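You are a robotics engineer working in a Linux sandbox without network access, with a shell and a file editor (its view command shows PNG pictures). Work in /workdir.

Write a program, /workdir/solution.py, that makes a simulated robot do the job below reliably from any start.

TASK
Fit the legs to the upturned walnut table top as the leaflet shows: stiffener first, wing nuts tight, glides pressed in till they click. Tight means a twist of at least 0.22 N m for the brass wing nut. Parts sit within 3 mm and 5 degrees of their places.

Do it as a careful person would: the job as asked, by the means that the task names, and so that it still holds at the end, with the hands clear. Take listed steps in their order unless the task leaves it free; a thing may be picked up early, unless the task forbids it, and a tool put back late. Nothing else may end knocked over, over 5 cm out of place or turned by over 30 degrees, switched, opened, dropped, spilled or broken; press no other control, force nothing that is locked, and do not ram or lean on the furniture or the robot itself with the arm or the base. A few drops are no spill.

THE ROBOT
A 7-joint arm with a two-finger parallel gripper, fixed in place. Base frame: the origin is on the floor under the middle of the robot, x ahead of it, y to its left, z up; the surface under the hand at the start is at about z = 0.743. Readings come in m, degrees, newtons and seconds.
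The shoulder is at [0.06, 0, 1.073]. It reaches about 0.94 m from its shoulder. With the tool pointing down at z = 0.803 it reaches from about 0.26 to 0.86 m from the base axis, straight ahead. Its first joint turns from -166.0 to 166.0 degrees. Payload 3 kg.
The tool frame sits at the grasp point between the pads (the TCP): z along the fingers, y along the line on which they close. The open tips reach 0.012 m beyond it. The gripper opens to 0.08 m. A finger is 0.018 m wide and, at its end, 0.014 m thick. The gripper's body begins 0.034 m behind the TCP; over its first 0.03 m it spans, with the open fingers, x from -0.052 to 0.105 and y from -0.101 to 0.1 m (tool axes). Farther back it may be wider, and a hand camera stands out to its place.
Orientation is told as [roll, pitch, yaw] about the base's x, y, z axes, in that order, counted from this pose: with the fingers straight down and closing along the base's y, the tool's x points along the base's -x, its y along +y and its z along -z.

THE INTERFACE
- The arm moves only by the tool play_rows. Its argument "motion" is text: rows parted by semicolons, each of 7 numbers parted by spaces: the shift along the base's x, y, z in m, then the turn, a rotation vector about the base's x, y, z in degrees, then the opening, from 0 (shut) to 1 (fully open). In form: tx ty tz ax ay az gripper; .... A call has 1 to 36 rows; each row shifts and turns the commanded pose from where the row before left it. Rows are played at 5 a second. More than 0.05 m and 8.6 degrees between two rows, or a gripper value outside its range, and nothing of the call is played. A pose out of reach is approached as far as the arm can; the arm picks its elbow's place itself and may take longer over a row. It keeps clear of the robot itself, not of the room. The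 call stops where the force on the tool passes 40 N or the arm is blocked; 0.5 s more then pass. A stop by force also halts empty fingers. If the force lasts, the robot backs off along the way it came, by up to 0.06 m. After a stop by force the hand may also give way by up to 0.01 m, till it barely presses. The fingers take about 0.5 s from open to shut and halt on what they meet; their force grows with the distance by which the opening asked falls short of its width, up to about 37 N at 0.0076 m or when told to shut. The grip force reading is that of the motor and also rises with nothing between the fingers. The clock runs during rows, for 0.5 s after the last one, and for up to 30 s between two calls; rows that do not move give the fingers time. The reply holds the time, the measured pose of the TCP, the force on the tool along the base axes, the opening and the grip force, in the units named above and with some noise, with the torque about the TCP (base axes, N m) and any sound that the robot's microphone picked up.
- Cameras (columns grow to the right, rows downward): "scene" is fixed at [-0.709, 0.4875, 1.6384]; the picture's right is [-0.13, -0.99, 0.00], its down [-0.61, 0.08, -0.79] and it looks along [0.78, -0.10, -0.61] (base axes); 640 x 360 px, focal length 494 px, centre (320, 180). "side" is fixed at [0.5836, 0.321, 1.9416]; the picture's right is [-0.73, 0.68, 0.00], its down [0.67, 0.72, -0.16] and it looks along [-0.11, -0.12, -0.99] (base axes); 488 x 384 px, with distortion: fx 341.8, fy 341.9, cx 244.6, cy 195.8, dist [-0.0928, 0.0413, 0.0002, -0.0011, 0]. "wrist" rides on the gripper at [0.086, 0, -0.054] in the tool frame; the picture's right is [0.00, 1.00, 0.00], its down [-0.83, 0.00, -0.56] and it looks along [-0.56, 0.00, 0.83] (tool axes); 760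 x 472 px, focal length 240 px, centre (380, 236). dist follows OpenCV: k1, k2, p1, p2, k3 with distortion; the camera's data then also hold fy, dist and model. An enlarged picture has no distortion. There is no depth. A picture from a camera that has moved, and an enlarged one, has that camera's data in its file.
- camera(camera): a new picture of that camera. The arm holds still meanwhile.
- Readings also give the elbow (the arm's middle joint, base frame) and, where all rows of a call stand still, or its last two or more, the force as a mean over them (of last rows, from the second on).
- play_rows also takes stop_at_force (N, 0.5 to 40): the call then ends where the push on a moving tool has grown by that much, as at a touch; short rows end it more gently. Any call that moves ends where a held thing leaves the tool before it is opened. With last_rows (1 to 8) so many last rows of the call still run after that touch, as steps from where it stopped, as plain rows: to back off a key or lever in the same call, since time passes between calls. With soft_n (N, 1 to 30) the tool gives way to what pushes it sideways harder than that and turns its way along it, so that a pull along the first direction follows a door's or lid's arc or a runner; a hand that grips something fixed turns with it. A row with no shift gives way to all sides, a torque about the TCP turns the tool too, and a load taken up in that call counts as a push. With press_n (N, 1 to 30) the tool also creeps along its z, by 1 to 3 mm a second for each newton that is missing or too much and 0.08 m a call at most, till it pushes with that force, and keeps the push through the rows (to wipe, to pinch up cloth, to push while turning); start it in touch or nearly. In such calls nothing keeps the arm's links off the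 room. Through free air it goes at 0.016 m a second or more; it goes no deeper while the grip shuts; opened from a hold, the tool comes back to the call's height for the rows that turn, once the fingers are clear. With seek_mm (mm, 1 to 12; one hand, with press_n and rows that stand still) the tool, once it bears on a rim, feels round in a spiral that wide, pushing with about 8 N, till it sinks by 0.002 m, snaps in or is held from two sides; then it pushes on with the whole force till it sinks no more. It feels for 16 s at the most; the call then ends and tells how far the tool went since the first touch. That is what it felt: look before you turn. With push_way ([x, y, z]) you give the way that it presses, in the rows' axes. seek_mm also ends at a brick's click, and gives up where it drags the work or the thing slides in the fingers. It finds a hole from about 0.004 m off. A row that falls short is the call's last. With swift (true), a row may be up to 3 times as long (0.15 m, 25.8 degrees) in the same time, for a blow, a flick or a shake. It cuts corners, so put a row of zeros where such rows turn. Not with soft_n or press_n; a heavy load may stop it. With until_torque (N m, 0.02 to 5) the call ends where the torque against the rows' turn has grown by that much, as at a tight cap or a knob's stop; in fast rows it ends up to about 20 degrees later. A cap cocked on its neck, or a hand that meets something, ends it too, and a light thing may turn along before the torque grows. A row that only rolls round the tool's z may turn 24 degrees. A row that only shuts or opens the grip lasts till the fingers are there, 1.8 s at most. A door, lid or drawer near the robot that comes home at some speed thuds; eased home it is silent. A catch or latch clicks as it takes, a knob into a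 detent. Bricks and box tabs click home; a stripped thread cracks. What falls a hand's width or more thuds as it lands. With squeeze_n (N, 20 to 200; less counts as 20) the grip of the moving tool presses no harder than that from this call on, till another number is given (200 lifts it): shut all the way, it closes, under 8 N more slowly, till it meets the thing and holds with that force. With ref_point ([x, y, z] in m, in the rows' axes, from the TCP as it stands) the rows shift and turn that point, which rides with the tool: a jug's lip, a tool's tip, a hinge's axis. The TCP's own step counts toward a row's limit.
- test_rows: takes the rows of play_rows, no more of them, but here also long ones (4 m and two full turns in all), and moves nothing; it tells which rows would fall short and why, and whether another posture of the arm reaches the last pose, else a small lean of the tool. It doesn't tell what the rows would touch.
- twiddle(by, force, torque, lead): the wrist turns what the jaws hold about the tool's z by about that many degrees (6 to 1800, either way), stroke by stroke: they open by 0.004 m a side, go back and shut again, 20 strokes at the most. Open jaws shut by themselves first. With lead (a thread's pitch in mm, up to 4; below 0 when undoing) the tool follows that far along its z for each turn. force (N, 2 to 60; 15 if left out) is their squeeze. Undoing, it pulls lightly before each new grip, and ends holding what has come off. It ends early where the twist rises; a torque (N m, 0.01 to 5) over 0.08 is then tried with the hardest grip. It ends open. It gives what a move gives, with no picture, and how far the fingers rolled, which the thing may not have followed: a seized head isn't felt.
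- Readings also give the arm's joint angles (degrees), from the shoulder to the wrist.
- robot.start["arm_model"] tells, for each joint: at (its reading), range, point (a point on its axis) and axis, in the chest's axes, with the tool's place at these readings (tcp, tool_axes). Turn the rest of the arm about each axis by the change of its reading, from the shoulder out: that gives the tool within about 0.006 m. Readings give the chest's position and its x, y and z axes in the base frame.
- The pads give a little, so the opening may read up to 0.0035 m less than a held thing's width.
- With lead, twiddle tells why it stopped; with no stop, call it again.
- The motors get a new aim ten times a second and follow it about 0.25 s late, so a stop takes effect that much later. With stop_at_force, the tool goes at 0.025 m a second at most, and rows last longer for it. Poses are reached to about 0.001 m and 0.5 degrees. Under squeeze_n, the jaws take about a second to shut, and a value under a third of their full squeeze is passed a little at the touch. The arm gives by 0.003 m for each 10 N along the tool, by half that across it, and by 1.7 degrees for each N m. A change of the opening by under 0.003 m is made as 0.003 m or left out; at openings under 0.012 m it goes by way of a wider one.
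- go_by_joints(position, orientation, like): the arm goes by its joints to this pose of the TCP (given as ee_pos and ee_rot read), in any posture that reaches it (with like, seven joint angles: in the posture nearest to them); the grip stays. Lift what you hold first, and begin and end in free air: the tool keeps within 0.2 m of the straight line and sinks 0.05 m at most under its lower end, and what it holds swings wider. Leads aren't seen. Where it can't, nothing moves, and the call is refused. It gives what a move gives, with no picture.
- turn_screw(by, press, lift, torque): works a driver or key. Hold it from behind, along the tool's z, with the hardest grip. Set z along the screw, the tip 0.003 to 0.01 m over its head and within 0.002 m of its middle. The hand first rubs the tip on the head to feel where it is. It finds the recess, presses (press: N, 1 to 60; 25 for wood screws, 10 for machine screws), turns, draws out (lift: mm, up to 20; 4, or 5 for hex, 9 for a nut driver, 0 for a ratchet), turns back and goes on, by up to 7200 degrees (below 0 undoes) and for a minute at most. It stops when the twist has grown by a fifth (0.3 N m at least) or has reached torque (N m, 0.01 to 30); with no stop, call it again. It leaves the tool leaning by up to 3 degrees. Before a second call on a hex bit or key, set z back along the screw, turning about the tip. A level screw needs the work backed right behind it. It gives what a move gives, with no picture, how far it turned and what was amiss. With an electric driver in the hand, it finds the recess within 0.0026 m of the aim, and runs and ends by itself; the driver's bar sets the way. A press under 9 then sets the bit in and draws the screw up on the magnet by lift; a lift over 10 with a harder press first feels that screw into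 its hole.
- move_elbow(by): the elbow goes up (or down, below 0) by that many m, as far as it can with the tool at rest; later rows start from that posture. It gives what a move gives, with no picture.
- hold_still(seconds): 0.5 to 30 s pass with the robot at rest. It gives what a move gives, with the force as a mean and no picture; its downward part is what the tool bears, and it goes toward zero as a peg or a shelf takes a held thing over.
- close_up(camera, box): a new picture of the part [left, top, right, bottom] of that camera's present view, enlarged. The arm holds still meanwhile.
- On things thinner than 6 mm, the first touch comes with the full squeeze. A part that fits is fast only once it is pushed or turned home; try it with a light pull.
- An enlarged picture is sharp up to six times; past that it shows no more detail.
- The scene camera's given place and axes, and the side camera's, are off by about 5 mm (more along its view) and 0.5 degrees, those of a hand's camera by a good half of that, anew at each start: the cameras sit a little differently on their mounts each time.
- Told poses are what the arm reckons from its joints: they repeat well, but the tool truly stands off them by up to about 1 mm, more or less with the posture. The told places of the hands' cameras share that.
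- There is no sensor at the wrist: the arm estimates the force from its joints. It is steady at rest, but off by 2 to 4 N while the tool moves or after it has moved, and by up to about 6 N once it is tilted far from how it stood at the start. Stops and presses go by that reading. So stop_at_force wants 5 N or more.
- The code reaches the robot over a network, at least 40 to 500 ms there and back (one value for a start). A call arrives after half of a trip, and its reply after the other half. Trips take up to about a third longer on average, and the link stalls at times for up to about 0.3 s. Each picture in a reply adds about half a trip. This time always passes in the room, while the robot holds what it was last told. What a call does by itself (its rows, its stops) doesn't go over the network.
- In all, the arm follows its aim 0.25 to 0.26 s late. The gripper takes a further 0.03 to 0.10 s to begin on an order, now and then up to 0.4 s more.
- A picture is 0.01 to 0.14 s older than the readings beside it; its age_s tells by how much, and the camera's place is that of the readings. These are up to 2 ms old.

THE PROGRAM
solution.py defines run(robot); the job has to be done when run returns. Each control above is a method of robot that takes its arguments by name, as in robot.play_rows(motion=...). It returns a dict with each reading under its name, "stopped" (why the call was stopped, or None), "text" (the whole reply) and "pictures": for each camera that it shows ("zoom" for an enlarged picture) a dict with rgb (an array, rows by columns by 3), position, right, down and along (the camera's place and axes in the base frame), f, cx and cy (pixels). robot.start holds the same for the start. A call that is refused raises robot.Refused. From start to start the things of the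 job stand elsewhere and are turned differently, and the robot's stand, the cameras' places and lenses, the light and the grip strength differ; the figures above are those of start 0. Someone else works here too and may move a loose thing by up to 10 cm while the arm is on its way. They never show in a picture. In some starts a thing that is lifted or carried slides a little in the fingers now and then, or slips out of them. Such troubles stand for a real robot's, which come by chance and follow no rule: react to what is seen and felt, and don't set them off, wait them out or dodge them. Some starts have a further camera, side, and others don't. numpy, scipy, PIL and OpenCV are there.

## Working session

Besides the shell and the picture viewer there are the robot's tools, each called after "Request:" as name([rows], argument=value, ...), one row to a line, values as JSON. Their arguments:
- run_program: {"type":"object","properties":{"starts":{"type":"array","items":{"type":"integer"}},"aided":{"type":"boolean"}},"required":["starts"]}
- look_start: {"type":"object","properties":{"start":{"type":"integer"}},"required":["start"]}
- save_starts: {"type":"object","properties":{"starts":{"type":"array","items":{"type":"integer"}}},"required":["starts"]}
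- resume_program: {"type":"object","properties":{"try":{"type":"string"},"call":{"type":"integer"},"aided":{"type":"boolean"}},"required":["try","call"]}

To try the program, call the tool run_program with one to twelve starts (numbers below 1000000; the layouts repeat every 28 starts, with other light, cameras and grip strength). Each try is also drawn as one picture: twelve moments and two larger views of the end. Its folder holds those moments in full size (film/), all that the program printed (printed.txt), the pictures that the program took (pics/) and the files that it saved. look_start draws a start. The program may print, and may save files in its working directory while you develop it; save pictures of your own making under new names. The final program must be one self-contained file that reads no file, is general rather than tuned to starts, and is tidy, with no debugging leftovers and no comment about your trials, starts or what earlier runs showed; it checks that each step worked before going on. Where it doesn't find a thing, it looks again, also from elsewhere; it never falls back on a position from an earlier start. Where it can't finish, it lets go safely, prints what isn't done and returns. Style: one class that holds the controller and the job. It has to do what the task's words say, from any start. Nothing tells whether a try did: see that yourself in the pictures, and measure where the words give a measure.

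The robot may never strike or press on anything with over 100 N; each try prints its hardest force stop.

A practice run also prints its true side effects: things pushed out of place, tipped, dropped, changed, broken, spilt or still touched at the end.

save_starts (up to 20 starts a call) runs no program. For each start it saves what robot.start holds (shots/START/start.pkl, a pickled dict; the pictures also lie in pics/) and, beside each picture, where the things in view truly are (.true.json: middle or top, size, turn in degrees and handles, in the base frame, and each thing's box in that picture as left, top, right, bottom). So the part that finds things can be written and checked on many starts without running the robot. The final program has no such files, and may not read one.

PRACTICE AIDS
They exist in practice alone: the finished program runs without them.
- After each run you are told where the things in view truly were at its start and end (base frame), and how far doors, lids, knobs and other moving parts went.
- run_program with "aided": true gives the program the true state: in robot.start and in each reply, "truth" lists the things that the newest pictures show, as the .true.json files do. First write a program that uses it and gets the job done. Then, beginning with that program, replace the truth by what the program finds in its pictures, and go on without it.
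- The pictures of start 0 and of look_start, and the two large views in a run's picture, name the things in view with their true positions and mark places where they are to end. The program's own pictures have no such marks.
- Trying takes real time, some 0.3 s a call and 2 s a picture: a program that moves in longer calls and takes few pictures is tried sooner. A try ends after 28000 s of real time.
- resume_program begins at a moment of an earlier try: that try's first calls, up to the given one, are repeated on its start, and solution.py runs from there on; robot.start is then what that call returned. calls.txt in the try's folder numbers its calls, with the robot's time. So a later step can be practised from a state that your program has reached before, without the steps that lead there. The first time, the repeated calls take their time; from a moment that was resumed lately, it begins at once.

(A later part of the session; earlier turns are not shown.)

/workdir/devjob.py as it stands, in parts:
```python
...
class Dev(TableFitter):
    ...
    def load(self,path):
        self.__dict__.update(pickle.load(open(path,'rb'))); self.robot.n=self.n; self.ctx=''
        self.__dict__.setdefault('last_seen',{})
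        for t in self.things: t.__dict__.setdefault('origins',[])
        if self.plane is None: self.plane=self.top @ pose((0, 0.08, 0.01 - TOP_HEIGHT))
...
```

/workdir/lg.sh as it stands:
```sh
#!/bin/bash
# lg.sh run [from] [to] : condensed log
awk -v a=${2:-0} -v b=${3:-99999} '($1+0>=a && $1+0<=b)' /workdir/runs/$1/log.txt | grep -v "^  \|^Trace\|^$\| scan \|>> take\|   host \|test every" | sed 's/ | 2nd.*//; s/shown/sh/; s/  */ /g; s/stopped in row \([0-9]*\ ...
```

```bash
cd /workdir; cat devjob.py; cat mk.sh; cat /tmp/full.py; cat /tmp/res2.py; cat /tmp/ed.py
```

```text
import pickle,time,os,json,traceback
np.set_printoptions(precision=2,suppress=True,linewidth=200)
LOG=open('log.txt','w')
def log(*a): print(*a,file=LOG,flush=True)
MM=np.array([1e3,1e3,1e3,1,1,1])
class Counted:
    def __init__(s,robot): s.r=robot; s.n=0; s.start=robot.start; s.Refused=robot.Refused; s.seen=set()
    def __getattr__(s,k):
        def f(**a):
            s.n+=1
            try: r=getattr(s.r,k)(**a)
            except s.Refused as e: log(s.n,'REFUSED',k,e); raise
            if k=='test_rows':
                key=''.join(c for c in r['text'] if not c.isdigit())[:60]
                if key not in s.seen or 'short' in key: s.seen.add(key); log(s.n,'test',r['text'][:400])
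            return r
        return f
def show(v,items,tag):
    im=np.ascontiguousarray((255*(v.image/255.)**0.7).astype(np.uint8))
    for kind,place in items:
        place=inverse(v.camera)@place; model=SHAPES[kind]
        s,n=drawn(model,place,v); m=in_sight(model,place,v)
        for p,q in zip(s[m],n[m]):
            t=q[::-1]*(1,-1)*2; cv2.line(im,tuple(((p-t)*16).astype(int)),tuple(((p+t)*16).astype(int)),(0,255,0),1,cv2.LINE_AA,4)
    cv2.putText(im,'%d %s'%(ME.robot.n,tag),(5,20),0,0.7,(255,255,0),2)
    os.makedirs('dbg',exist_ok=True); cv2.imwrite('dbg/%04d_%s.jpg'%(ME.robot.n,tag),im[...,::-1])
_fits_of=fits_of
def fits_of(views,kind,guesses,*a,**k):
    F=_fits_of(views,kind,guesses,*a,**k)
    if ME.ctx=='line_up' and F and len(guesses)==1:
        log(ME.robot.n,'  host',kind,(change_between(guesses[0],F[0].place)*MM),'sup %.2f'%F[0].support)
        for i,v in enumerate(views): show(v,[(kind,F[0].place)],'host%d'%i)
    if ME.ctx=='read_nut' and F:
        b=max(F,key=lambda f:f.support); ME.nutfit=b
        if b.support<0.6: show(views[0],[(kind,b.place)],'readnut')
    return F
_misfit=misfit
def misfit(kind,place,seat):
    r=_misfit(kind,place,seat)
    if ME.ctx in('insert','press'): log(ME.robot.n,'  misfit %.1f up %.1f'%(r[0]*1e3,r[1]*1e3))
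    return r
def traced(name,quiet=False):
    def f(self,*a,**k):
        old=self.ctx; self.ctx=name
        if not quiet: log(self.robot.n,'>>',name,*[x.kind for x in a if hasattr(x,'kind')],'t=%.0f'%(time.time()-self.t0))
        try: return getattr(TableFitter,name)(self,*a,**k)
        except Setback as e:
            if not hasattr(e,'told'): e.told=1; log(self.robot.n,'SETBACK in',name,e)
            raise
        finally: self.ctx=old
    return f
class Dev(TableFitter):
    verbose=False; ctx=''; limit=99; setbacks=0
    def __init__(self,robot):
        global ME; ME=self; self.t0=time.time()
        super().__init__(Counted(robot))
    def rel(self,place):
        p=inverse(self.top)@place if self.things else place
        return '%s yaw %.0f tilt %.1f'%((p[:3,3]*1e3).round(1),heading(p[:3,0]),tilt_of(p))
    def say(self,tag=''):
        r=self.reading
        log(self.robot.n,tag,'pos',np.array(r['ee_pos'])*1e3,'F',np.array(r.get('mean force',r['force'])),'Tz',r['torque'][2],'w',r['gripper_width'],(r['stopped'] or '')[:90],r.get('heard') or '')
    def play(self,way,**k):
        try: s=super().play(way,**k)
        except Setback: self.say('LOST'); raise
        with open('joints.pkl','ab') as f: pickle.dump((self.robot.n,self.hand,self.reading['joint angles'],self.reading['elbow'],s),f)
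        if s or self.verbose or self.reading.get('heard'): self.say('STOP' if s else '')
        return s
    def lower(self,target,*a):
        r=super().lower(target,*a)
        if abs(r)>0.001: log(self.robot.n,'  lower off',change_between(target,self.hand)*MM,'F',np.array(self.reading['force']))
        return r
    def best_of(self,view,fits):
        b=super().best_of(view,fits)
        if fits:
            def ov(f): return colour_match(view,f.kind,f.place,self.walnut) if self.walnut is not None else Record(shown=0,overlap=0)
            C=sorted(fits,key=lambda f:(-f.merit,-f.support)); f=C[0]; c=ov(f)
            o=[g for g in C if g.kind!=f.kind or abs(tilt_of(g.place)-tilt_of(f.place))>15 or np.linalg.norm(g.place[:3,3]-f.place[:3,3])>0.003][:1]
            where=self.rel(f.place) if self.ctx!='check_cargo' else 'slip %s'%(change_between(self.held,inverse(self.hand)@f.place)*MM)
            log(self.robot.n,'  ',self.ctx,f.kind,'OK' if b else 'NO',where,'sup %.2f shown %.2f ovl %.2f'%(f.support,c.shown,c.overlap),*['| 2nd %s %.2f %.2f tilt %.0f'%(g.kind,g.support,ov(g).overlap,tilt_of(g.place)) for g in o])
            show(view,[(f.kind,f.place)],self.ctx+'_'+f.kind+('_ok' if b else '_no'))
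        else: log(self.robot.n,'  ',self.ctx,'no fits'); show(view,[],self.ctx+'_none')
        return b
    def wrist_view(self,p):
        v=super().wrist_view(p)
        with open('views.pkl','ab') as f: pickle.dump(dict(n=self.robot.n,hand=v.hand,camera=v.camera,width=self.width,things=self.things,held=self.held),f)
        return v
    def grip(self,o):
        super().grip(o)
        if o==0 and self.ctx=='take': self.say('  shut')
    def forget(self,thing): log(self.robot.n,'forget',thing.kind,self.rel(thing.place)); super().forget(thing)
    def calibrate(self):
        s=super().calibrate(); log('calib',change_between(np.eye(4),inverse(MOUNT)@self.mount)*MM,bool(s),self.top[:3,3]*1e3); return s
    def take(self,thing,goal,g):
        log(self.robot.n,'MOVE',thing.kind,self.rel(thing.place),'seat' if goal else 'STAGE','lean %.0f cost %.1f w %.3f'%(angle_between(g.hand[:3,2],-Z),g.cost,g.pinch.width),g.pinch.point)
        return traced('take')(self,thing,goal,g)
    def push(self,thing,way):
        log(self.robot.n,'PUSH',thing.kind,self.rel(thing.place),'open',way.opening,'by',self.top[:3,:3].T@(way.end-way.start)[:3,3]*1e3)
        return traced('push')(self,thing,way)
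    def advance(self,seat):
        self.save('c%04d'%self.robot.n)
        try: super().advance(seat)
        except Setback as e:
            if not hasattr(e,'told'): log(self.robot.n,'SETBACK',e)
            raise
    def stroke(self,nut):
        self.tw=[]; w=heading(nut.place[:3,0]); l,y=best_stroke(lanes_at(self.chart(nut),nut.place[:3,3]),w)
        r=super().stroke(nut); log(self.robot.n,'  stroke lean',l.lean,'lag %.0f room %.0f'%((w-y+15)%180-15,y-l.last),'T',np.array(self.tw),'w',self.ww); return r
    def shift_top(self,place):
        log(self.robot.n,'TOP shifted',change_between(self.top,place)*MM); super().shift_top(place)
    def unwind(self):
        j=self.reading['joint angles']; super().unwind()
        if j is not self.reading['joint angles']: log(self.robot.n,'unwind',np.array(j),np.array(self.reading['joint angles']))
    tw=[]; ww=0
    def twist(self):
        t=super().twist(); self.tw=self.tw+[t]; self.ww=self.width; return t
    def recover(self):
        self.setbacks+=1
        if self.setbacks>self.limit: raise SystemError('too many setbacks')
        traced('recover')(self)
    def save(self,name):
        os.makedirs('st',exist_ok=True)
        pickle.dump({k:v for k,v in self.__dict__.items() if k not in('robot','reading','t0','limit','setbacks','get_bearings','nutfit','rng','prev')}|{'n':self.robot.n},open('st/'+name+'.pkl','wb'))
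    def load(self,path):
        self.__dict__.update(pickle.load(open(path,'rb'))); self.robot.n=self.n; self.ctx=''
        self.__dict__.setdefault('last_seen',{})
        for t in self.things: t.__dict__.setdefault('origins',[])
        if self.plane is None: self.plane=self.top @ pose((0, 0.08, 0.01 - TOP_HEIGHT))
for _n in ('insert','set_down','tighten','press','survey'): setattr(Dev,_n,traced(_n))
for _n in ('check_cargo','line_up','refind','scan','find_holder','find_leaflet','check_top','inspect'): setattr(Dev,_n,traced(_n,True))
def dev_run(robot,load=None,limit=8):
    c=Dev(robot); c.limit=limit
    if load: c.load(load); c.get_bearings=lambda: None
    try: c.work()
    except Exception: s=traceback.format_exc(); log(s); print(s[-200:])
    print('calls',c.robot.n,'setbacks',c.setbacks,'%.0fs'%(time.time()-c.t0)); log('END')
#!/bin/bash
# mk.sh exp.py : experiment build
cd /workdir; cat src/head.py src/geo.py src/parts.py src/vis.py $(ls src/find.py 2>/dev/null) src/plan.py src/job.py devjob.py $1 > solution.py
def run(robot):
    dev_run(robot,limit=12)
class Short(Dev):
    def advance(self,seat):
        if seat.kind==STOP: raise SystemError('done')
        Dev.advance(self,seat)
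def run(robot):
    global STOP
    far=robot.start['clock']>400
    STOP='glide' if far else 'frame'
    c=Short(robot); c.limit=5; c.load('/workdir/runs/058_start64/st/c0439.pkl' if far else '/workdir/runs/058_start56/st/c0080.pkl'); c.get_bearings=lambda: None
    try: c.work()
    except Exception: s=traceback.format_exc(); log(s); print(s[-60:])
J='/workdir/src/job.py'; P='/workdir/src/plan.py'; F='/workdir/src/find.py'; D='/workdir/devjob.py'; R='/workdir/src/parts.py'; V='/workdir/src/vis.py'; G='/workdir/src/geo.py'
def sub(path, old, new):
    s=open(path).read()
    assert s.count(old)==1, (s.count(old), path, old[:70])
    open(path,'w').write(s.replace(old,new))
def between(path, a, b, new):
    s=open(path).read(); i=s.index(a); j=s.index(b,i); open(path,'w').write(s[:i]+new+s[j:])
```

```bash
cd /workdir; W=170 ./lg.sh 062_start72 326 420; echo; W=170 ./lg.sh 062_start92 60 150
```

```text
326 rf nut OK [-145.1 39.8 14.1] yaw -138 tilt 0.3 sup 0.93 sh 0.64 ovl 0.88
326 misfit 0.3 up 8.1
326 >> tighten nut t=673
332 STOP pos [333.3 510.7 799.7] F [-1.1 -0.4 0.9] Tz -0.07 w 0.08 row 2 force
335 rf nut OK [-146. 38.7 4.9] yaw -149 tilt 0.5 sup 0.94 sh 0.25 ovl 0.85
338 unwind [ 30. 28.2 31.9 120.1 -24.3 38. -131.5] [ 39.9 2.1 13.5 115.8 -0.6 62.2 0.5]
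346 STOP pos [291.1 543. 793.3] F [-3.5 3.6 1.6] Tz 0.2 w 0.0308 row 4 torque
372 STOP pos [300. 542.7 796.3] F [ 2. -1.1 1.3] Tz 0.01 w 0.0 stopped in row 3: the held thing left the tool; the commanded pose is now the measured one 
373 SETBACK in tighten stopped in row 3: the held thing left the tool; the commanded pose is now the measured one
373 >> recover t=814
379 check_top leaflet OK [ 17.1 226.6 -30.3] yaw 9 tilt 0.0 sup 1.05 sh 0.32 ovl 0.78
379 check_top top OK [ 3.7 -7.5 -0. ] yaw 1 tilt 0.0 sup 0.88 sh 0.95 ovl 0.74
379 TOP shifted [-2.73 -7.92 0. 0. -0. 1.01]
379 >> survey t=821
382 unwind [ 86.8 -20.4 -31. 142.2 -12.2 56.4 19.3] [ 70. 2.1 -17.5 115.8 0.8 62.2 -0.5]
382 >> tighten nut t=824
387 STOP pos [288.6 531.1 792.9] F [ 1.5 -1.7 0.4] Tz 0.22 w 0.0144 row 3 torque
390 stroke lean -12 lag 61 room 48 T [0.38 0.22 0.4 0.44] w 0.0152
393 rf nut OK [-144.1 39.8 7.8] yaw 175 tilt 0.9 sup 0.90 sh 0.64 ovl 0.92
393 MOVE nut [ 394.8 -162.1 -31.1] yaw 37 tilt 0.4 seat lean 10 cost 1.5 w 0.016 [0. 0. 0.01]
399 rf nut OK [ 394.6 -161.1 -30.7] yaw 37 tilt 0.2 sup 0.96 sh 1.00 ovl 0.94
407 shut pos [537.6 11.9 755.4] F [-2.29 -0.65 -0.2 ] Tz -0.19 w 0.0152 
408 >> insert nut t=862
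411 cc nut OK slip [ 0.31 0.09 -0.23 -0.23 -0.02 -0.53] sup 1.00 sh 1.00 ovl 0.95
415 STOP pos [442. 274.7 800.2] F [ 0.1 1.5 -0.3] Tz -0.07 w 0.0152 row 8 force
416 cc nut OK slip [ 0.34 -0.06 0.05 0.2 0.39 0. ] sup 0.93 sh 0.58 ovl 0.89
416 misfit 0.2 up 8.3
420 rf nut OK [144.4 -38.3 12.7] yaw 134 tilt 0.2 sup 0.99 sh 0.65 ovl 0.90
420 misfit 1.8 up 6.7
420 >> tighten nut t=882

64 rf stiffener OK [479.6 82.3 -31.2] yaw 85 tilt 0.1 sup 0.91 sh 1.00 ovl 0.59
73 shut pos [868.9 91.7 759.4] F [1.08 0.94 1.15] Tz -0.12 w 0.0138 
74 >> insert stiffener t=156
78 cc stiffener OK slip [ 0.06 -0. -1.02 0.09 0.19 -0.02] sup 0.89 sh 0.70 ovl 0.62
78 TOP shifted [-3.02 2.48 0. 0. 0. 0. ]
82 cc stiffener OK slip [-0.35 0.03 0.2 -0.06 -1.11 -0.11] sup 0.96 sh 0.70 ovl 0.56
82 misfit 0.7 up 15.0
87 cc stiffener OK slip [ 0. -0. 0. 0. -0. -0.03] sup 0.95 sh 0.70 ovl 0.58
89 STOP pos [471.4 374.3 790.8] F [ 1.2 0.5 -1.7] Tz 0.13 w 0.0138 row 5 force
89 lower off [-0.18 -0.56 4.56 -0.07 0.04 -0.13] F [ 1.2 0.5 -1.7]
91 cc stiffener OK slip [-0. -0. 0. -0. -0. 0.04] sup 1.03 sh 0.70 ovl 0.78
91 misfit 1.0 up 15.3
96 cc stiffener OK slip [-0. -0.01 0. -0. 0. 0.01] sup 0.97 sh 0.70 ovl 0.64
100 cc stiffener OK slip [-0.45 0.01 -0.13 0.16 -1.38 0.01] sup 0.89 sh 0.70 ovl 0.58
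100 misfit 1.0 up 16.3
105 cc stiffener OK slip [ 0.13 -0.03 -0.04 0.08 0.38 0.04] sup 0.89 sh 0.70 ovl 0.61
109 cc stiffener OK slip [-0.52 0.14 -0.6 -0.07 -1.57 -0.04] sup 0.84 sh 0.70 ovl 0.77
109 misfit 2.0 up 16.9
114 cc stiffener OK slip [ 0.1 -0.2 0.7 0.26 0.33 -0.11] sup 0.88 sh 0.70 ovl 0.52
116 STOP pos [470.7 374.3 790.5] F [-0.2 -0.3 1.4] Tz 0.05 w 0.0138 row 4 force
116 lower off [-0.2 0.21 4.22 0.05 0.12 0.2 ] F [-0.2 -0.3 1.4]
118 cc stiffener OK slip [ 0. 0. -0. -0. 0. 0.01] sup 0.92 sh 0.70 ovl 0.59
118 misfit 1.5 up 15.4
119 SETBACK in insert the part doesn't go into its seat
119 >> recover t=224
119 >> set_down t=224
123 cc stiffener OK slip [ 0. 0.01 0. -0. -0. 0.01] sup 0.90 sh 0.70 ovl 0.53
132 rf stiffener OK [ 0.8 -105.2 0.4] yaw -180 tilt 0.0 sup 0.89 sh 1.00 ovl 0.70
138 check_top leaflet OK [-45.7 242. -30.7] yaw -7 tilt 0.0 sup 1.05 sh 0.39 ovl 0.77
138 check_top top OK [ 4.5 -1. -0. ] yaw -0 tilt 0.0 sup 0.93 sh 1.00 ovl 0.81
138 TOP shifted [ 2.51 -3.92 0. -0. -0. -0.03]
138 >> survey t=248
138 MOVE stiffener [ 0.8 -105.2 0.4] yaw -180 tilt 0.0 seat lean 0 cost 1.2 w 0.014 [0. 0. 0.01]
144 rf stiffener OK [ -3.6 -104.1 0.3] yaw -180 tilt 0.1 sup 0.97 sh 1.00 ovl 0.69
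```

```bash
cd /workdir; grep -n "40\b" runs/062_start70/calls.txt | head -0; grep "STOP" runs/062_start70/log.txt | grep -v asked | cut -c1-200 | head; ls runs/062_start70; cat runs/062_start70/printed.txt | tail -5; grep -i "stop" runs/062_start70/calls.txt | head -5 | cut -c1-300
```

```text
7 STOP pos [435.9  79.6 784.2] F [ 1.  -0.9  1.7] Tz -0.07 w 0.0203 stopped in row 23: the force on the tool passed its limit at 40 N (the readings are from a 
392 STOP pos [460.6 -66.  800.2] F [ 0.37 -0.97  7.62] Tz 0.02 w 0.0148 stopped in row 2: it sank and bears again, or is held from two sides; the commanded pose i 
558 STOP pos [624.5 -67.1 907.9] F [1.22 1.66 7.7 ] Tz 0.04 w 0.025 stopped in row 2: it sank and bears again, or is held from two sides; the commanded pose i 
calls.txt
dbg
film
film.png
joints.pkl
log.txt
pics
printed.txt
solution.py
st
views.pkl
The legs are fitted.
calls 607 setbacks 0 1270s
```

```bash
cd /workdir; head -12 runs/062_start70/calls.txt | cut -c1-420; head -12 runs/062_start70/log.txt | cut -c1-420; grep -l "passed its limit" runs/0[3-6]*/log.txt | head -30
```

```text
1 2.7 s play_rows
2 5.6 s play_rows
3 6.4 s play_rows
4 6.6 s camera
5 7.7 s test_rows
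6 14.4 s play_rows
7 19.6 s play_rows
8 19.8 s test_rows
9 24.4 s play_rows
10 24.6 s close_up
11 24.9 s test_rows
12 29.3 s play_rows
4     top OK [496.   79.5 769.4] yaw 90 tilt 0.0 sup 0.96 shown 0.00 ovl 0.00
5 test every row is in reach
7 STOP pos [435.9  79.6 784.2] F [ 1.  -0.9  1.7] Tz -0.07 w 0.0203 stopped in row 23: the force on the tool passed its limit at 40 N (the readings are from a 
7   lower off [-0.1   0.   15.9   0.12 -0.09 -0.1 ] F [ 1.  -0.9  1.7]
calib [-0.73  3.15  0.94 -0.11  0.22  0.02] True [500.32  79.79 771.3 ]
27    find_leaflet leaflet OK [-28.  263.3 -30.1] yaw -2 tilt 0.0 sup 1.00 shown 0.51 ovl 0.81 | 2nd leaflet 0.84 0.78 tilt 0
27 >> survey t=29
31    scan frame OK [-266.2   -0.8  -31.6] yaw -1 tilt 0.1 sup 0.95 shown 1.00 ovl 0.83 | 2nd frame 0.68 0.78 tilt 0
32    scan frame OK [293.9 -39.6 -30.6] yaw 4 tilt 0.2 sup 0.87 shown 0.96 ovl 0.88 | 2nd frame 0.51 0.77 tilt 0
33    scan stiffener OK [415.  311.6 -30.5] yaw 53 tilt 0.1 sup 0.68 shown 0.72 ovl 0.81 | 2nd stiffener 0.70 0.73 tilt 0
34    scan nut OK [369.5  31.5 -30.4] yaw 99 tilt 0.7 sup 0.95 shown 1.00 ovl 0.97 | 2nd nut 0.41 0.88 tilt 90
35    scan nut OK [173.5 219.1 -31. ] yaw -168 tilt 0.4 sup 0.91 shown 1.00 ovl 0.96 | 2nd nut 0.60 0.55 tilt 180
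runs/039_start3/log.txt
runs/044_start3/log.txt
runs/045_start3/log.txt
runs/048_start3/log.txt
runs/051_start7/log.txt
runs/053_start10/log.txt
runs/053_start12/log.txt
runs/054_start19/log.txt
runs/054_start20/log.txt
runs/057_start14/log.txt
runs/062_start70/log.txt
```

```bash
cd /workdir; sed -n 338,374p runs/062_start72/calls.txt | cut -c1-260; python3 - <<'E'
import pickle,numpy as np
np.set_printoptions(precision=4,suppress=True,linewidth=200)
f=open('/workdir/runs/062_start72/joints.pkl','rb')
while True:
    try: r=pickle.load(f)
    except EOFError: break
    if 338<=r[0]<=374: print(r[0],r[1][:3,3],np.degrees(np.arctan2(r[1][1,0],r[1][0,0])).round(1),np.array(r[2]).round(0),(r[4] or '')[:50])
E
```

```text
338 632.1 s go_by_joints
339 633.2 s test_rows
340 639.4 s play_rows
341 641.1 s play_rows
342 642.5 s play_rows
343 643.9 s play_rows
344 645.2 s play_rows
345 646.4 s play_rows
346 647.7 s play_rows
347 648.9 s play_rows
348 650.0 s play_rows
349 651.2 s play_rows
350 652.4 s play_rows
351 653.5 s play_rows
352 654.7 s play_rows
353 655.8 s play_rows
354 657.0 s play_rows
355 658.2 s play_rows
356 659.3 s play_rows
357 660.5 s play_rows
358 661.6 s play_rows
359 662.8 s play_rows
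360 664.0 s play_rows
361 665.1 s play_rows
362 666.3 s play_rows
363 667.5 s play_rows
364 668.6 s play_rows
365 669.8 s play_rows
366 671.0 s play_rows
367 672.1 s play_rows
368 673.3 s play_rows
369 674.4 s play_rows
370 675.6 s play_rows
371 676.9 s play_rows
372 678.3 s play_rows
373 679.7 s play_rows
374 681.9 s play_rows
340 [0.2925 0.5404 0.8174] -77.4 [ 48.  29.  17. 125.  -1.  17. -39.] 
341 [0.2917 0.5406 0.7931] -77.4 [ 49.  33.  16. 124.  -2.  15. -38.] 
342 [0.2913 0.5401 0.7918] -77.4 [ 50.  33.  15. 124.  -1.  14. -40.] 
343 [0.2914 0.54   0.7927] -77.4 [ 50.  33.  15. 125.  -1.  15. -40.] 
344 [0.2917 0.5413 0.7927] -77.4 [ 50.  33.  15. 124.  -1.  15. -40.] 
345 [0.2926 0.5413 0.7928] -77.2 [ 50.  33.  15. 124.  -1.  15. -40.] 
346 [0.2911 0.543  0.7933] -85.9 [ 54.  32.  12. 125.   0.  13. -31.] stopped in row 4: the torque grew by the amount as
347 [0.2882 0.5448 0.7934] -87.5 [ 56.  32.  10. 125.   0.  12. -29.] 
348 [0.2884 0.545  0.7934] -89.5 [ 57.  32.  10. 125.   1.  12. -27.] 
349 [0.2885 0.5453 0.7934] -91.7 [ 58.  32.   8. 125.   1.  12. -25.] 
350 [0.2887 0.5454 0.7934] -93.6 [ 59.  32.   8. 125.   2.  12. -23.] 
351 [0.2887 0.5456 0.7935] -95.4 [ 60.  32.   6. 125.   2.  11. -21.] 
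352 [0.2888 0.546  0.7936] -97.6 [ 61.  32.   6. 125.   2.  11. -19.] 
353 [0.2889 0.5463 0.7936] -99.6 [ 62.  32.   5. 125.   2.  11. -17.] 
354 [0.2892 0.5466 0.7937] -101.5 [ 63.  32.   4. 125.   3.  11. -15.] 
355 [0.2894 0.547  0.7938] -103.7 [ 64.  32.   3. 125.   3.  10. -13.] 
356 [0.2892 0.5471 0.7939] -105.6 [ 65.  32.   2. 125.   4.  11. -11.] 
357 [0.2896 0.5462 0.7939] -107.9 [ 66.  32.   1. 125.   4.  10.  -9.] 
358 [0.2899 0.5465 0.794 ] -109.5 [ 68.  32.  -0. 125.   4.  10.  -7.] 
359 [0.29  0.547 0.794] -111.4 [ 69.  32.  -1. 125.   4.  10.  -5.] 
360 [0.2903 0.5472 0.7941] -113.8 [ 70.  32.  -2. 125.   5.  10.  -3.] 
361 [0.2901 0.5458 0.7942] -115.5 [ 71.  32.  -4. 125.   5.  11.  -1.] 
362 [0.2906 0.5463 0.7943] -118.0 [ 73.  32.  -5. 125.   5.  11.   2.] 
363 [0.291  0.5466 0.7942] -119.9 [ 74.  32.  -6. 125.   6.  11.   4.] 
364 [0.2915 0.5469 0.7943] -121.9 [ 75.  32.  -7. 125.   6.  11.   6.] 
365 [0.2919 0.5472 0.7947] -123.9 [ 76.  32.  -8. 125.   6.  11.   7.] 
366 [0.2923 0.5474 0.7948] -126.0 [ 77.  32.  -9. 125.   7.  12.  10.] 
367 [0.292  0.5452 0.7947] -128.4 [ 79.  32. -10. 125.   7.  12.  12.] 
368 [0.2929 0.5453 0.7948] -131.1 [ 80.  32. -12. 125.   7.  12.  15.] 
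369 [0.2934 0.5455 0.7949] -133.1 [ 81.  32. -12. 125.   8.  12.  17.] 
370 [0.2989 0.5412 0.7948] -136.3 [ 82.  32. -14. 125.   8.  12.  19.] 
371 [0.2994 0.541  0.7948] -139.0 [ 84.  33. -15. 125.   9.  13.  22.] 
372 [0.3    0.5427 0.7963] -142.3 [ 85.  33. -17. 124.   9.  13.  26.] stopped in row 3: the held thing left the tool; th
373 [0.2997 0.5424 0.7959] -142.2 [ 85.  33. -17. 124.   9.  13.  26.] 
374 [0.2999 0.5418 0.8594] -142.2 [ 89.  24. -21. 126.   5.  20.  28.] 
```

```bash
cd /workdir; grep -H "passed its limit" runs/0[3-6]*/log.txt | sed 's/(the readings.*//' | cut -c1-220
```

```text
runs/039_start3/log.txt:332 STOP pos [371.2 199.1 837.6] F [-3.9  1.2  3.2] Tz -0.16 w 0.0374 stopped in row 12: the force on the tool passed its limit at 40 N 
runs/039_start3/log.txt:SB stopped in row 12: the force on the tool passed its limit at 40 N 
runs/039_start3/log.txt:368 STOP pos [430.9 419.9 868.1] F [-1.3 -1.3  1.7] Tz -0.05 w 0.0136 stopped in row 11: the force on the tool passed its limit at 40 N 
runs/039_start3/log.txt:SB stopped in row 11: the force on the tool passed its limit at 40 N 
runs/044_start3/log.txt:381 STOP pos [207.7 429.7 752.1] F [-0.04 -1.93  5.29] Tz 0.01 w 0.0333 stopped in row 1: the force on the tool passed its limit at 40 N 
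runs/044_start3/log.txt:583 STOP pos [328.6 230.2 784.8] F [-5.16 -4.12 14.89] Tz -0.06 w 0.0381 stopped in row 1: the force on the tool passed its limit at 40 N 
runs/045_start3/log.txt:436 STOP pos [423.9 282.2 785. ] F [-2.6  -2.35  5.67] Tz 0.09 w 0.0255 stopped in row 1: the force on the tool passed its limit at 40 N 
runs/045_start3/log.txt:436   shut pos [423.9 282.2 785. ] F [-2.6  -2.35  5.67] Tz 0.09 w 0.0255 stopped in row 1: the force on the tool passed its limit at 40 N 
runs/048_start3/log.txt:318 STOP pos [357.  262.8 782.9] F [-2.36 -1.23 10.39] Tz 0.06 w 0.0201 stopped in row 2: the force on the tool passed its limit at 40 N 
runs/048_start3/log.txt:seek hand [357. 263. 783.] aim [357. 263. 783.] [ 48.  16.  -5. 155.   8.  10.  -5.] stopped in row 2: the force on the tool passed its limit at 40 N 
runs/051_start7/log.txt:599 STOP pos [497.2 338.3 805.4] F [-0.6 -0.2  0.3] Tz -0.04 w 0.0 stopped in row 2: the force on the tool passed its limit at 40 N 
runs/051_start7/log.txt:601 STOP pos [497.  339.4 805.4] F [-6.  -1.1  8.1] Tz -0.14 w 0.0 stopped in row 2: the force on the tool passed its limit at 48 N 
runs/051_start7/log.txt:603 STOP pos [496.3 340.2 805.4] F [-3.4 -0.8  5. ] Tz -0.1 w 0.0 stopped in row 2: the force on the tool passed its limit at 54 N 
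runs/051_start7/log.txt:605 STOP pos [496.3 340.7 805.6] F [-6.  -1.4  7.1] Tz -0.13 w 0.0 stopped in row 2: the force on the tool passed its limit at 53 N 
runs/051_start7/log.txt:607 STOP pos [496.1 341.  805.6] F [-8.1  0.3 10.6] Tz -0.05 w 0.0 stopped in row 2: the force on the tool passed its limit at 56 N 
runs/051_start7/log.txt:609 STOP pos [496.3 341.6 805.4] F [-2.7  4.9  8.4] Tz -0.16 w 0.0 stopped in row 2: the force on the tool passed its limit at 58 N 
runs/051_start7/log.txt:611 STOP pos [497.2 342.7 805.6] F [-8.7  1.2 11. ] Tz -0.23 w 0.0 stopped in row 2: the force on the tool passed its limit at 53 N 
runs/051_start7/log.txt:613 STOP pos [498.1 343.8 805.6] F [-5.3  1.6  9.2] Tz -0.16 w 0.0 stopped in row 2: the force on the tool passed its limit at 51 N 
runs/051_start7/log.txt:615 STOP pos [497.7 344.7 805.3] F [-9.9  2.5 12.7] Tz -0.23 w 0.0 stopped in row 2: the force on the tool passed its limit at 50 N 
runs/053_start10/log.txt:311 STOP pos [316.9 391.6 796.5] F [ 2.75 -6.35 23.6 ] Tz -0.05 w 0.0137 stopped in row 4: the force on the tool passed its limit at 40 N 
runs/053_start10/log.txt:311 SETBACK in insert stopped in row 4: the force on the tool passed its limit at 40 N 
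runs/053_start10/log.txt:413 STOP pos [332.5 375.2 796. ] F [-7.36 -7.96 32.22] Tz -0.1 w 0.0137 stopped in row 4: the force on the tool passed its limit at 40 N 
runs/053_start10/log.txt:413 SETBACK in insert stopped in row 4: the force on the tool passed its limit at 40 N 
runs/053_start12/log.txt:7 STOP pos [441.5  83.7 783.5] F [0.  2.1 0.2] Tz -0.03 w 0.0202 stopped in row 12: the force on the tool passed its limit at 40 N 
runs/054_start19/log.txt:7 STOP pos [389.9 131.  783.1] F [-1.2 -0.6  0.3] Tz 0.23 w 0.0198 stopped in row 13: the force on the tool passed its limit at 40 N 
runs/054_start20/log.txt:7 STOP pos [491.1  30.1 783.2] F [-0.3 -1.  -1.2] Tz -0.04 w 0.0198 stopped in row 14: the force on the tool passed its limit at 40 N 
runs/057_start14/log.txt:109 STOP pos [ 709.3 -247.4  838.1] F [ 1.56  0.94 22.73] Tz 0.09 w 0.0338 stopped in row 22: the force on the tool passed its limit at 40 N 
runs/057_start14/log.txt:109 SETBACK in take stopped in row 22: the force on the tool passed its limit at 40 N 
runs/062_start70/log.txt:7 STOP pos [435.9  79.6 784.2] F [ 1.  -0.9  1.7] Tz -0.07 w 0.0203 stopped in row 23: the force on the tool passed its limit at 40 N 
```

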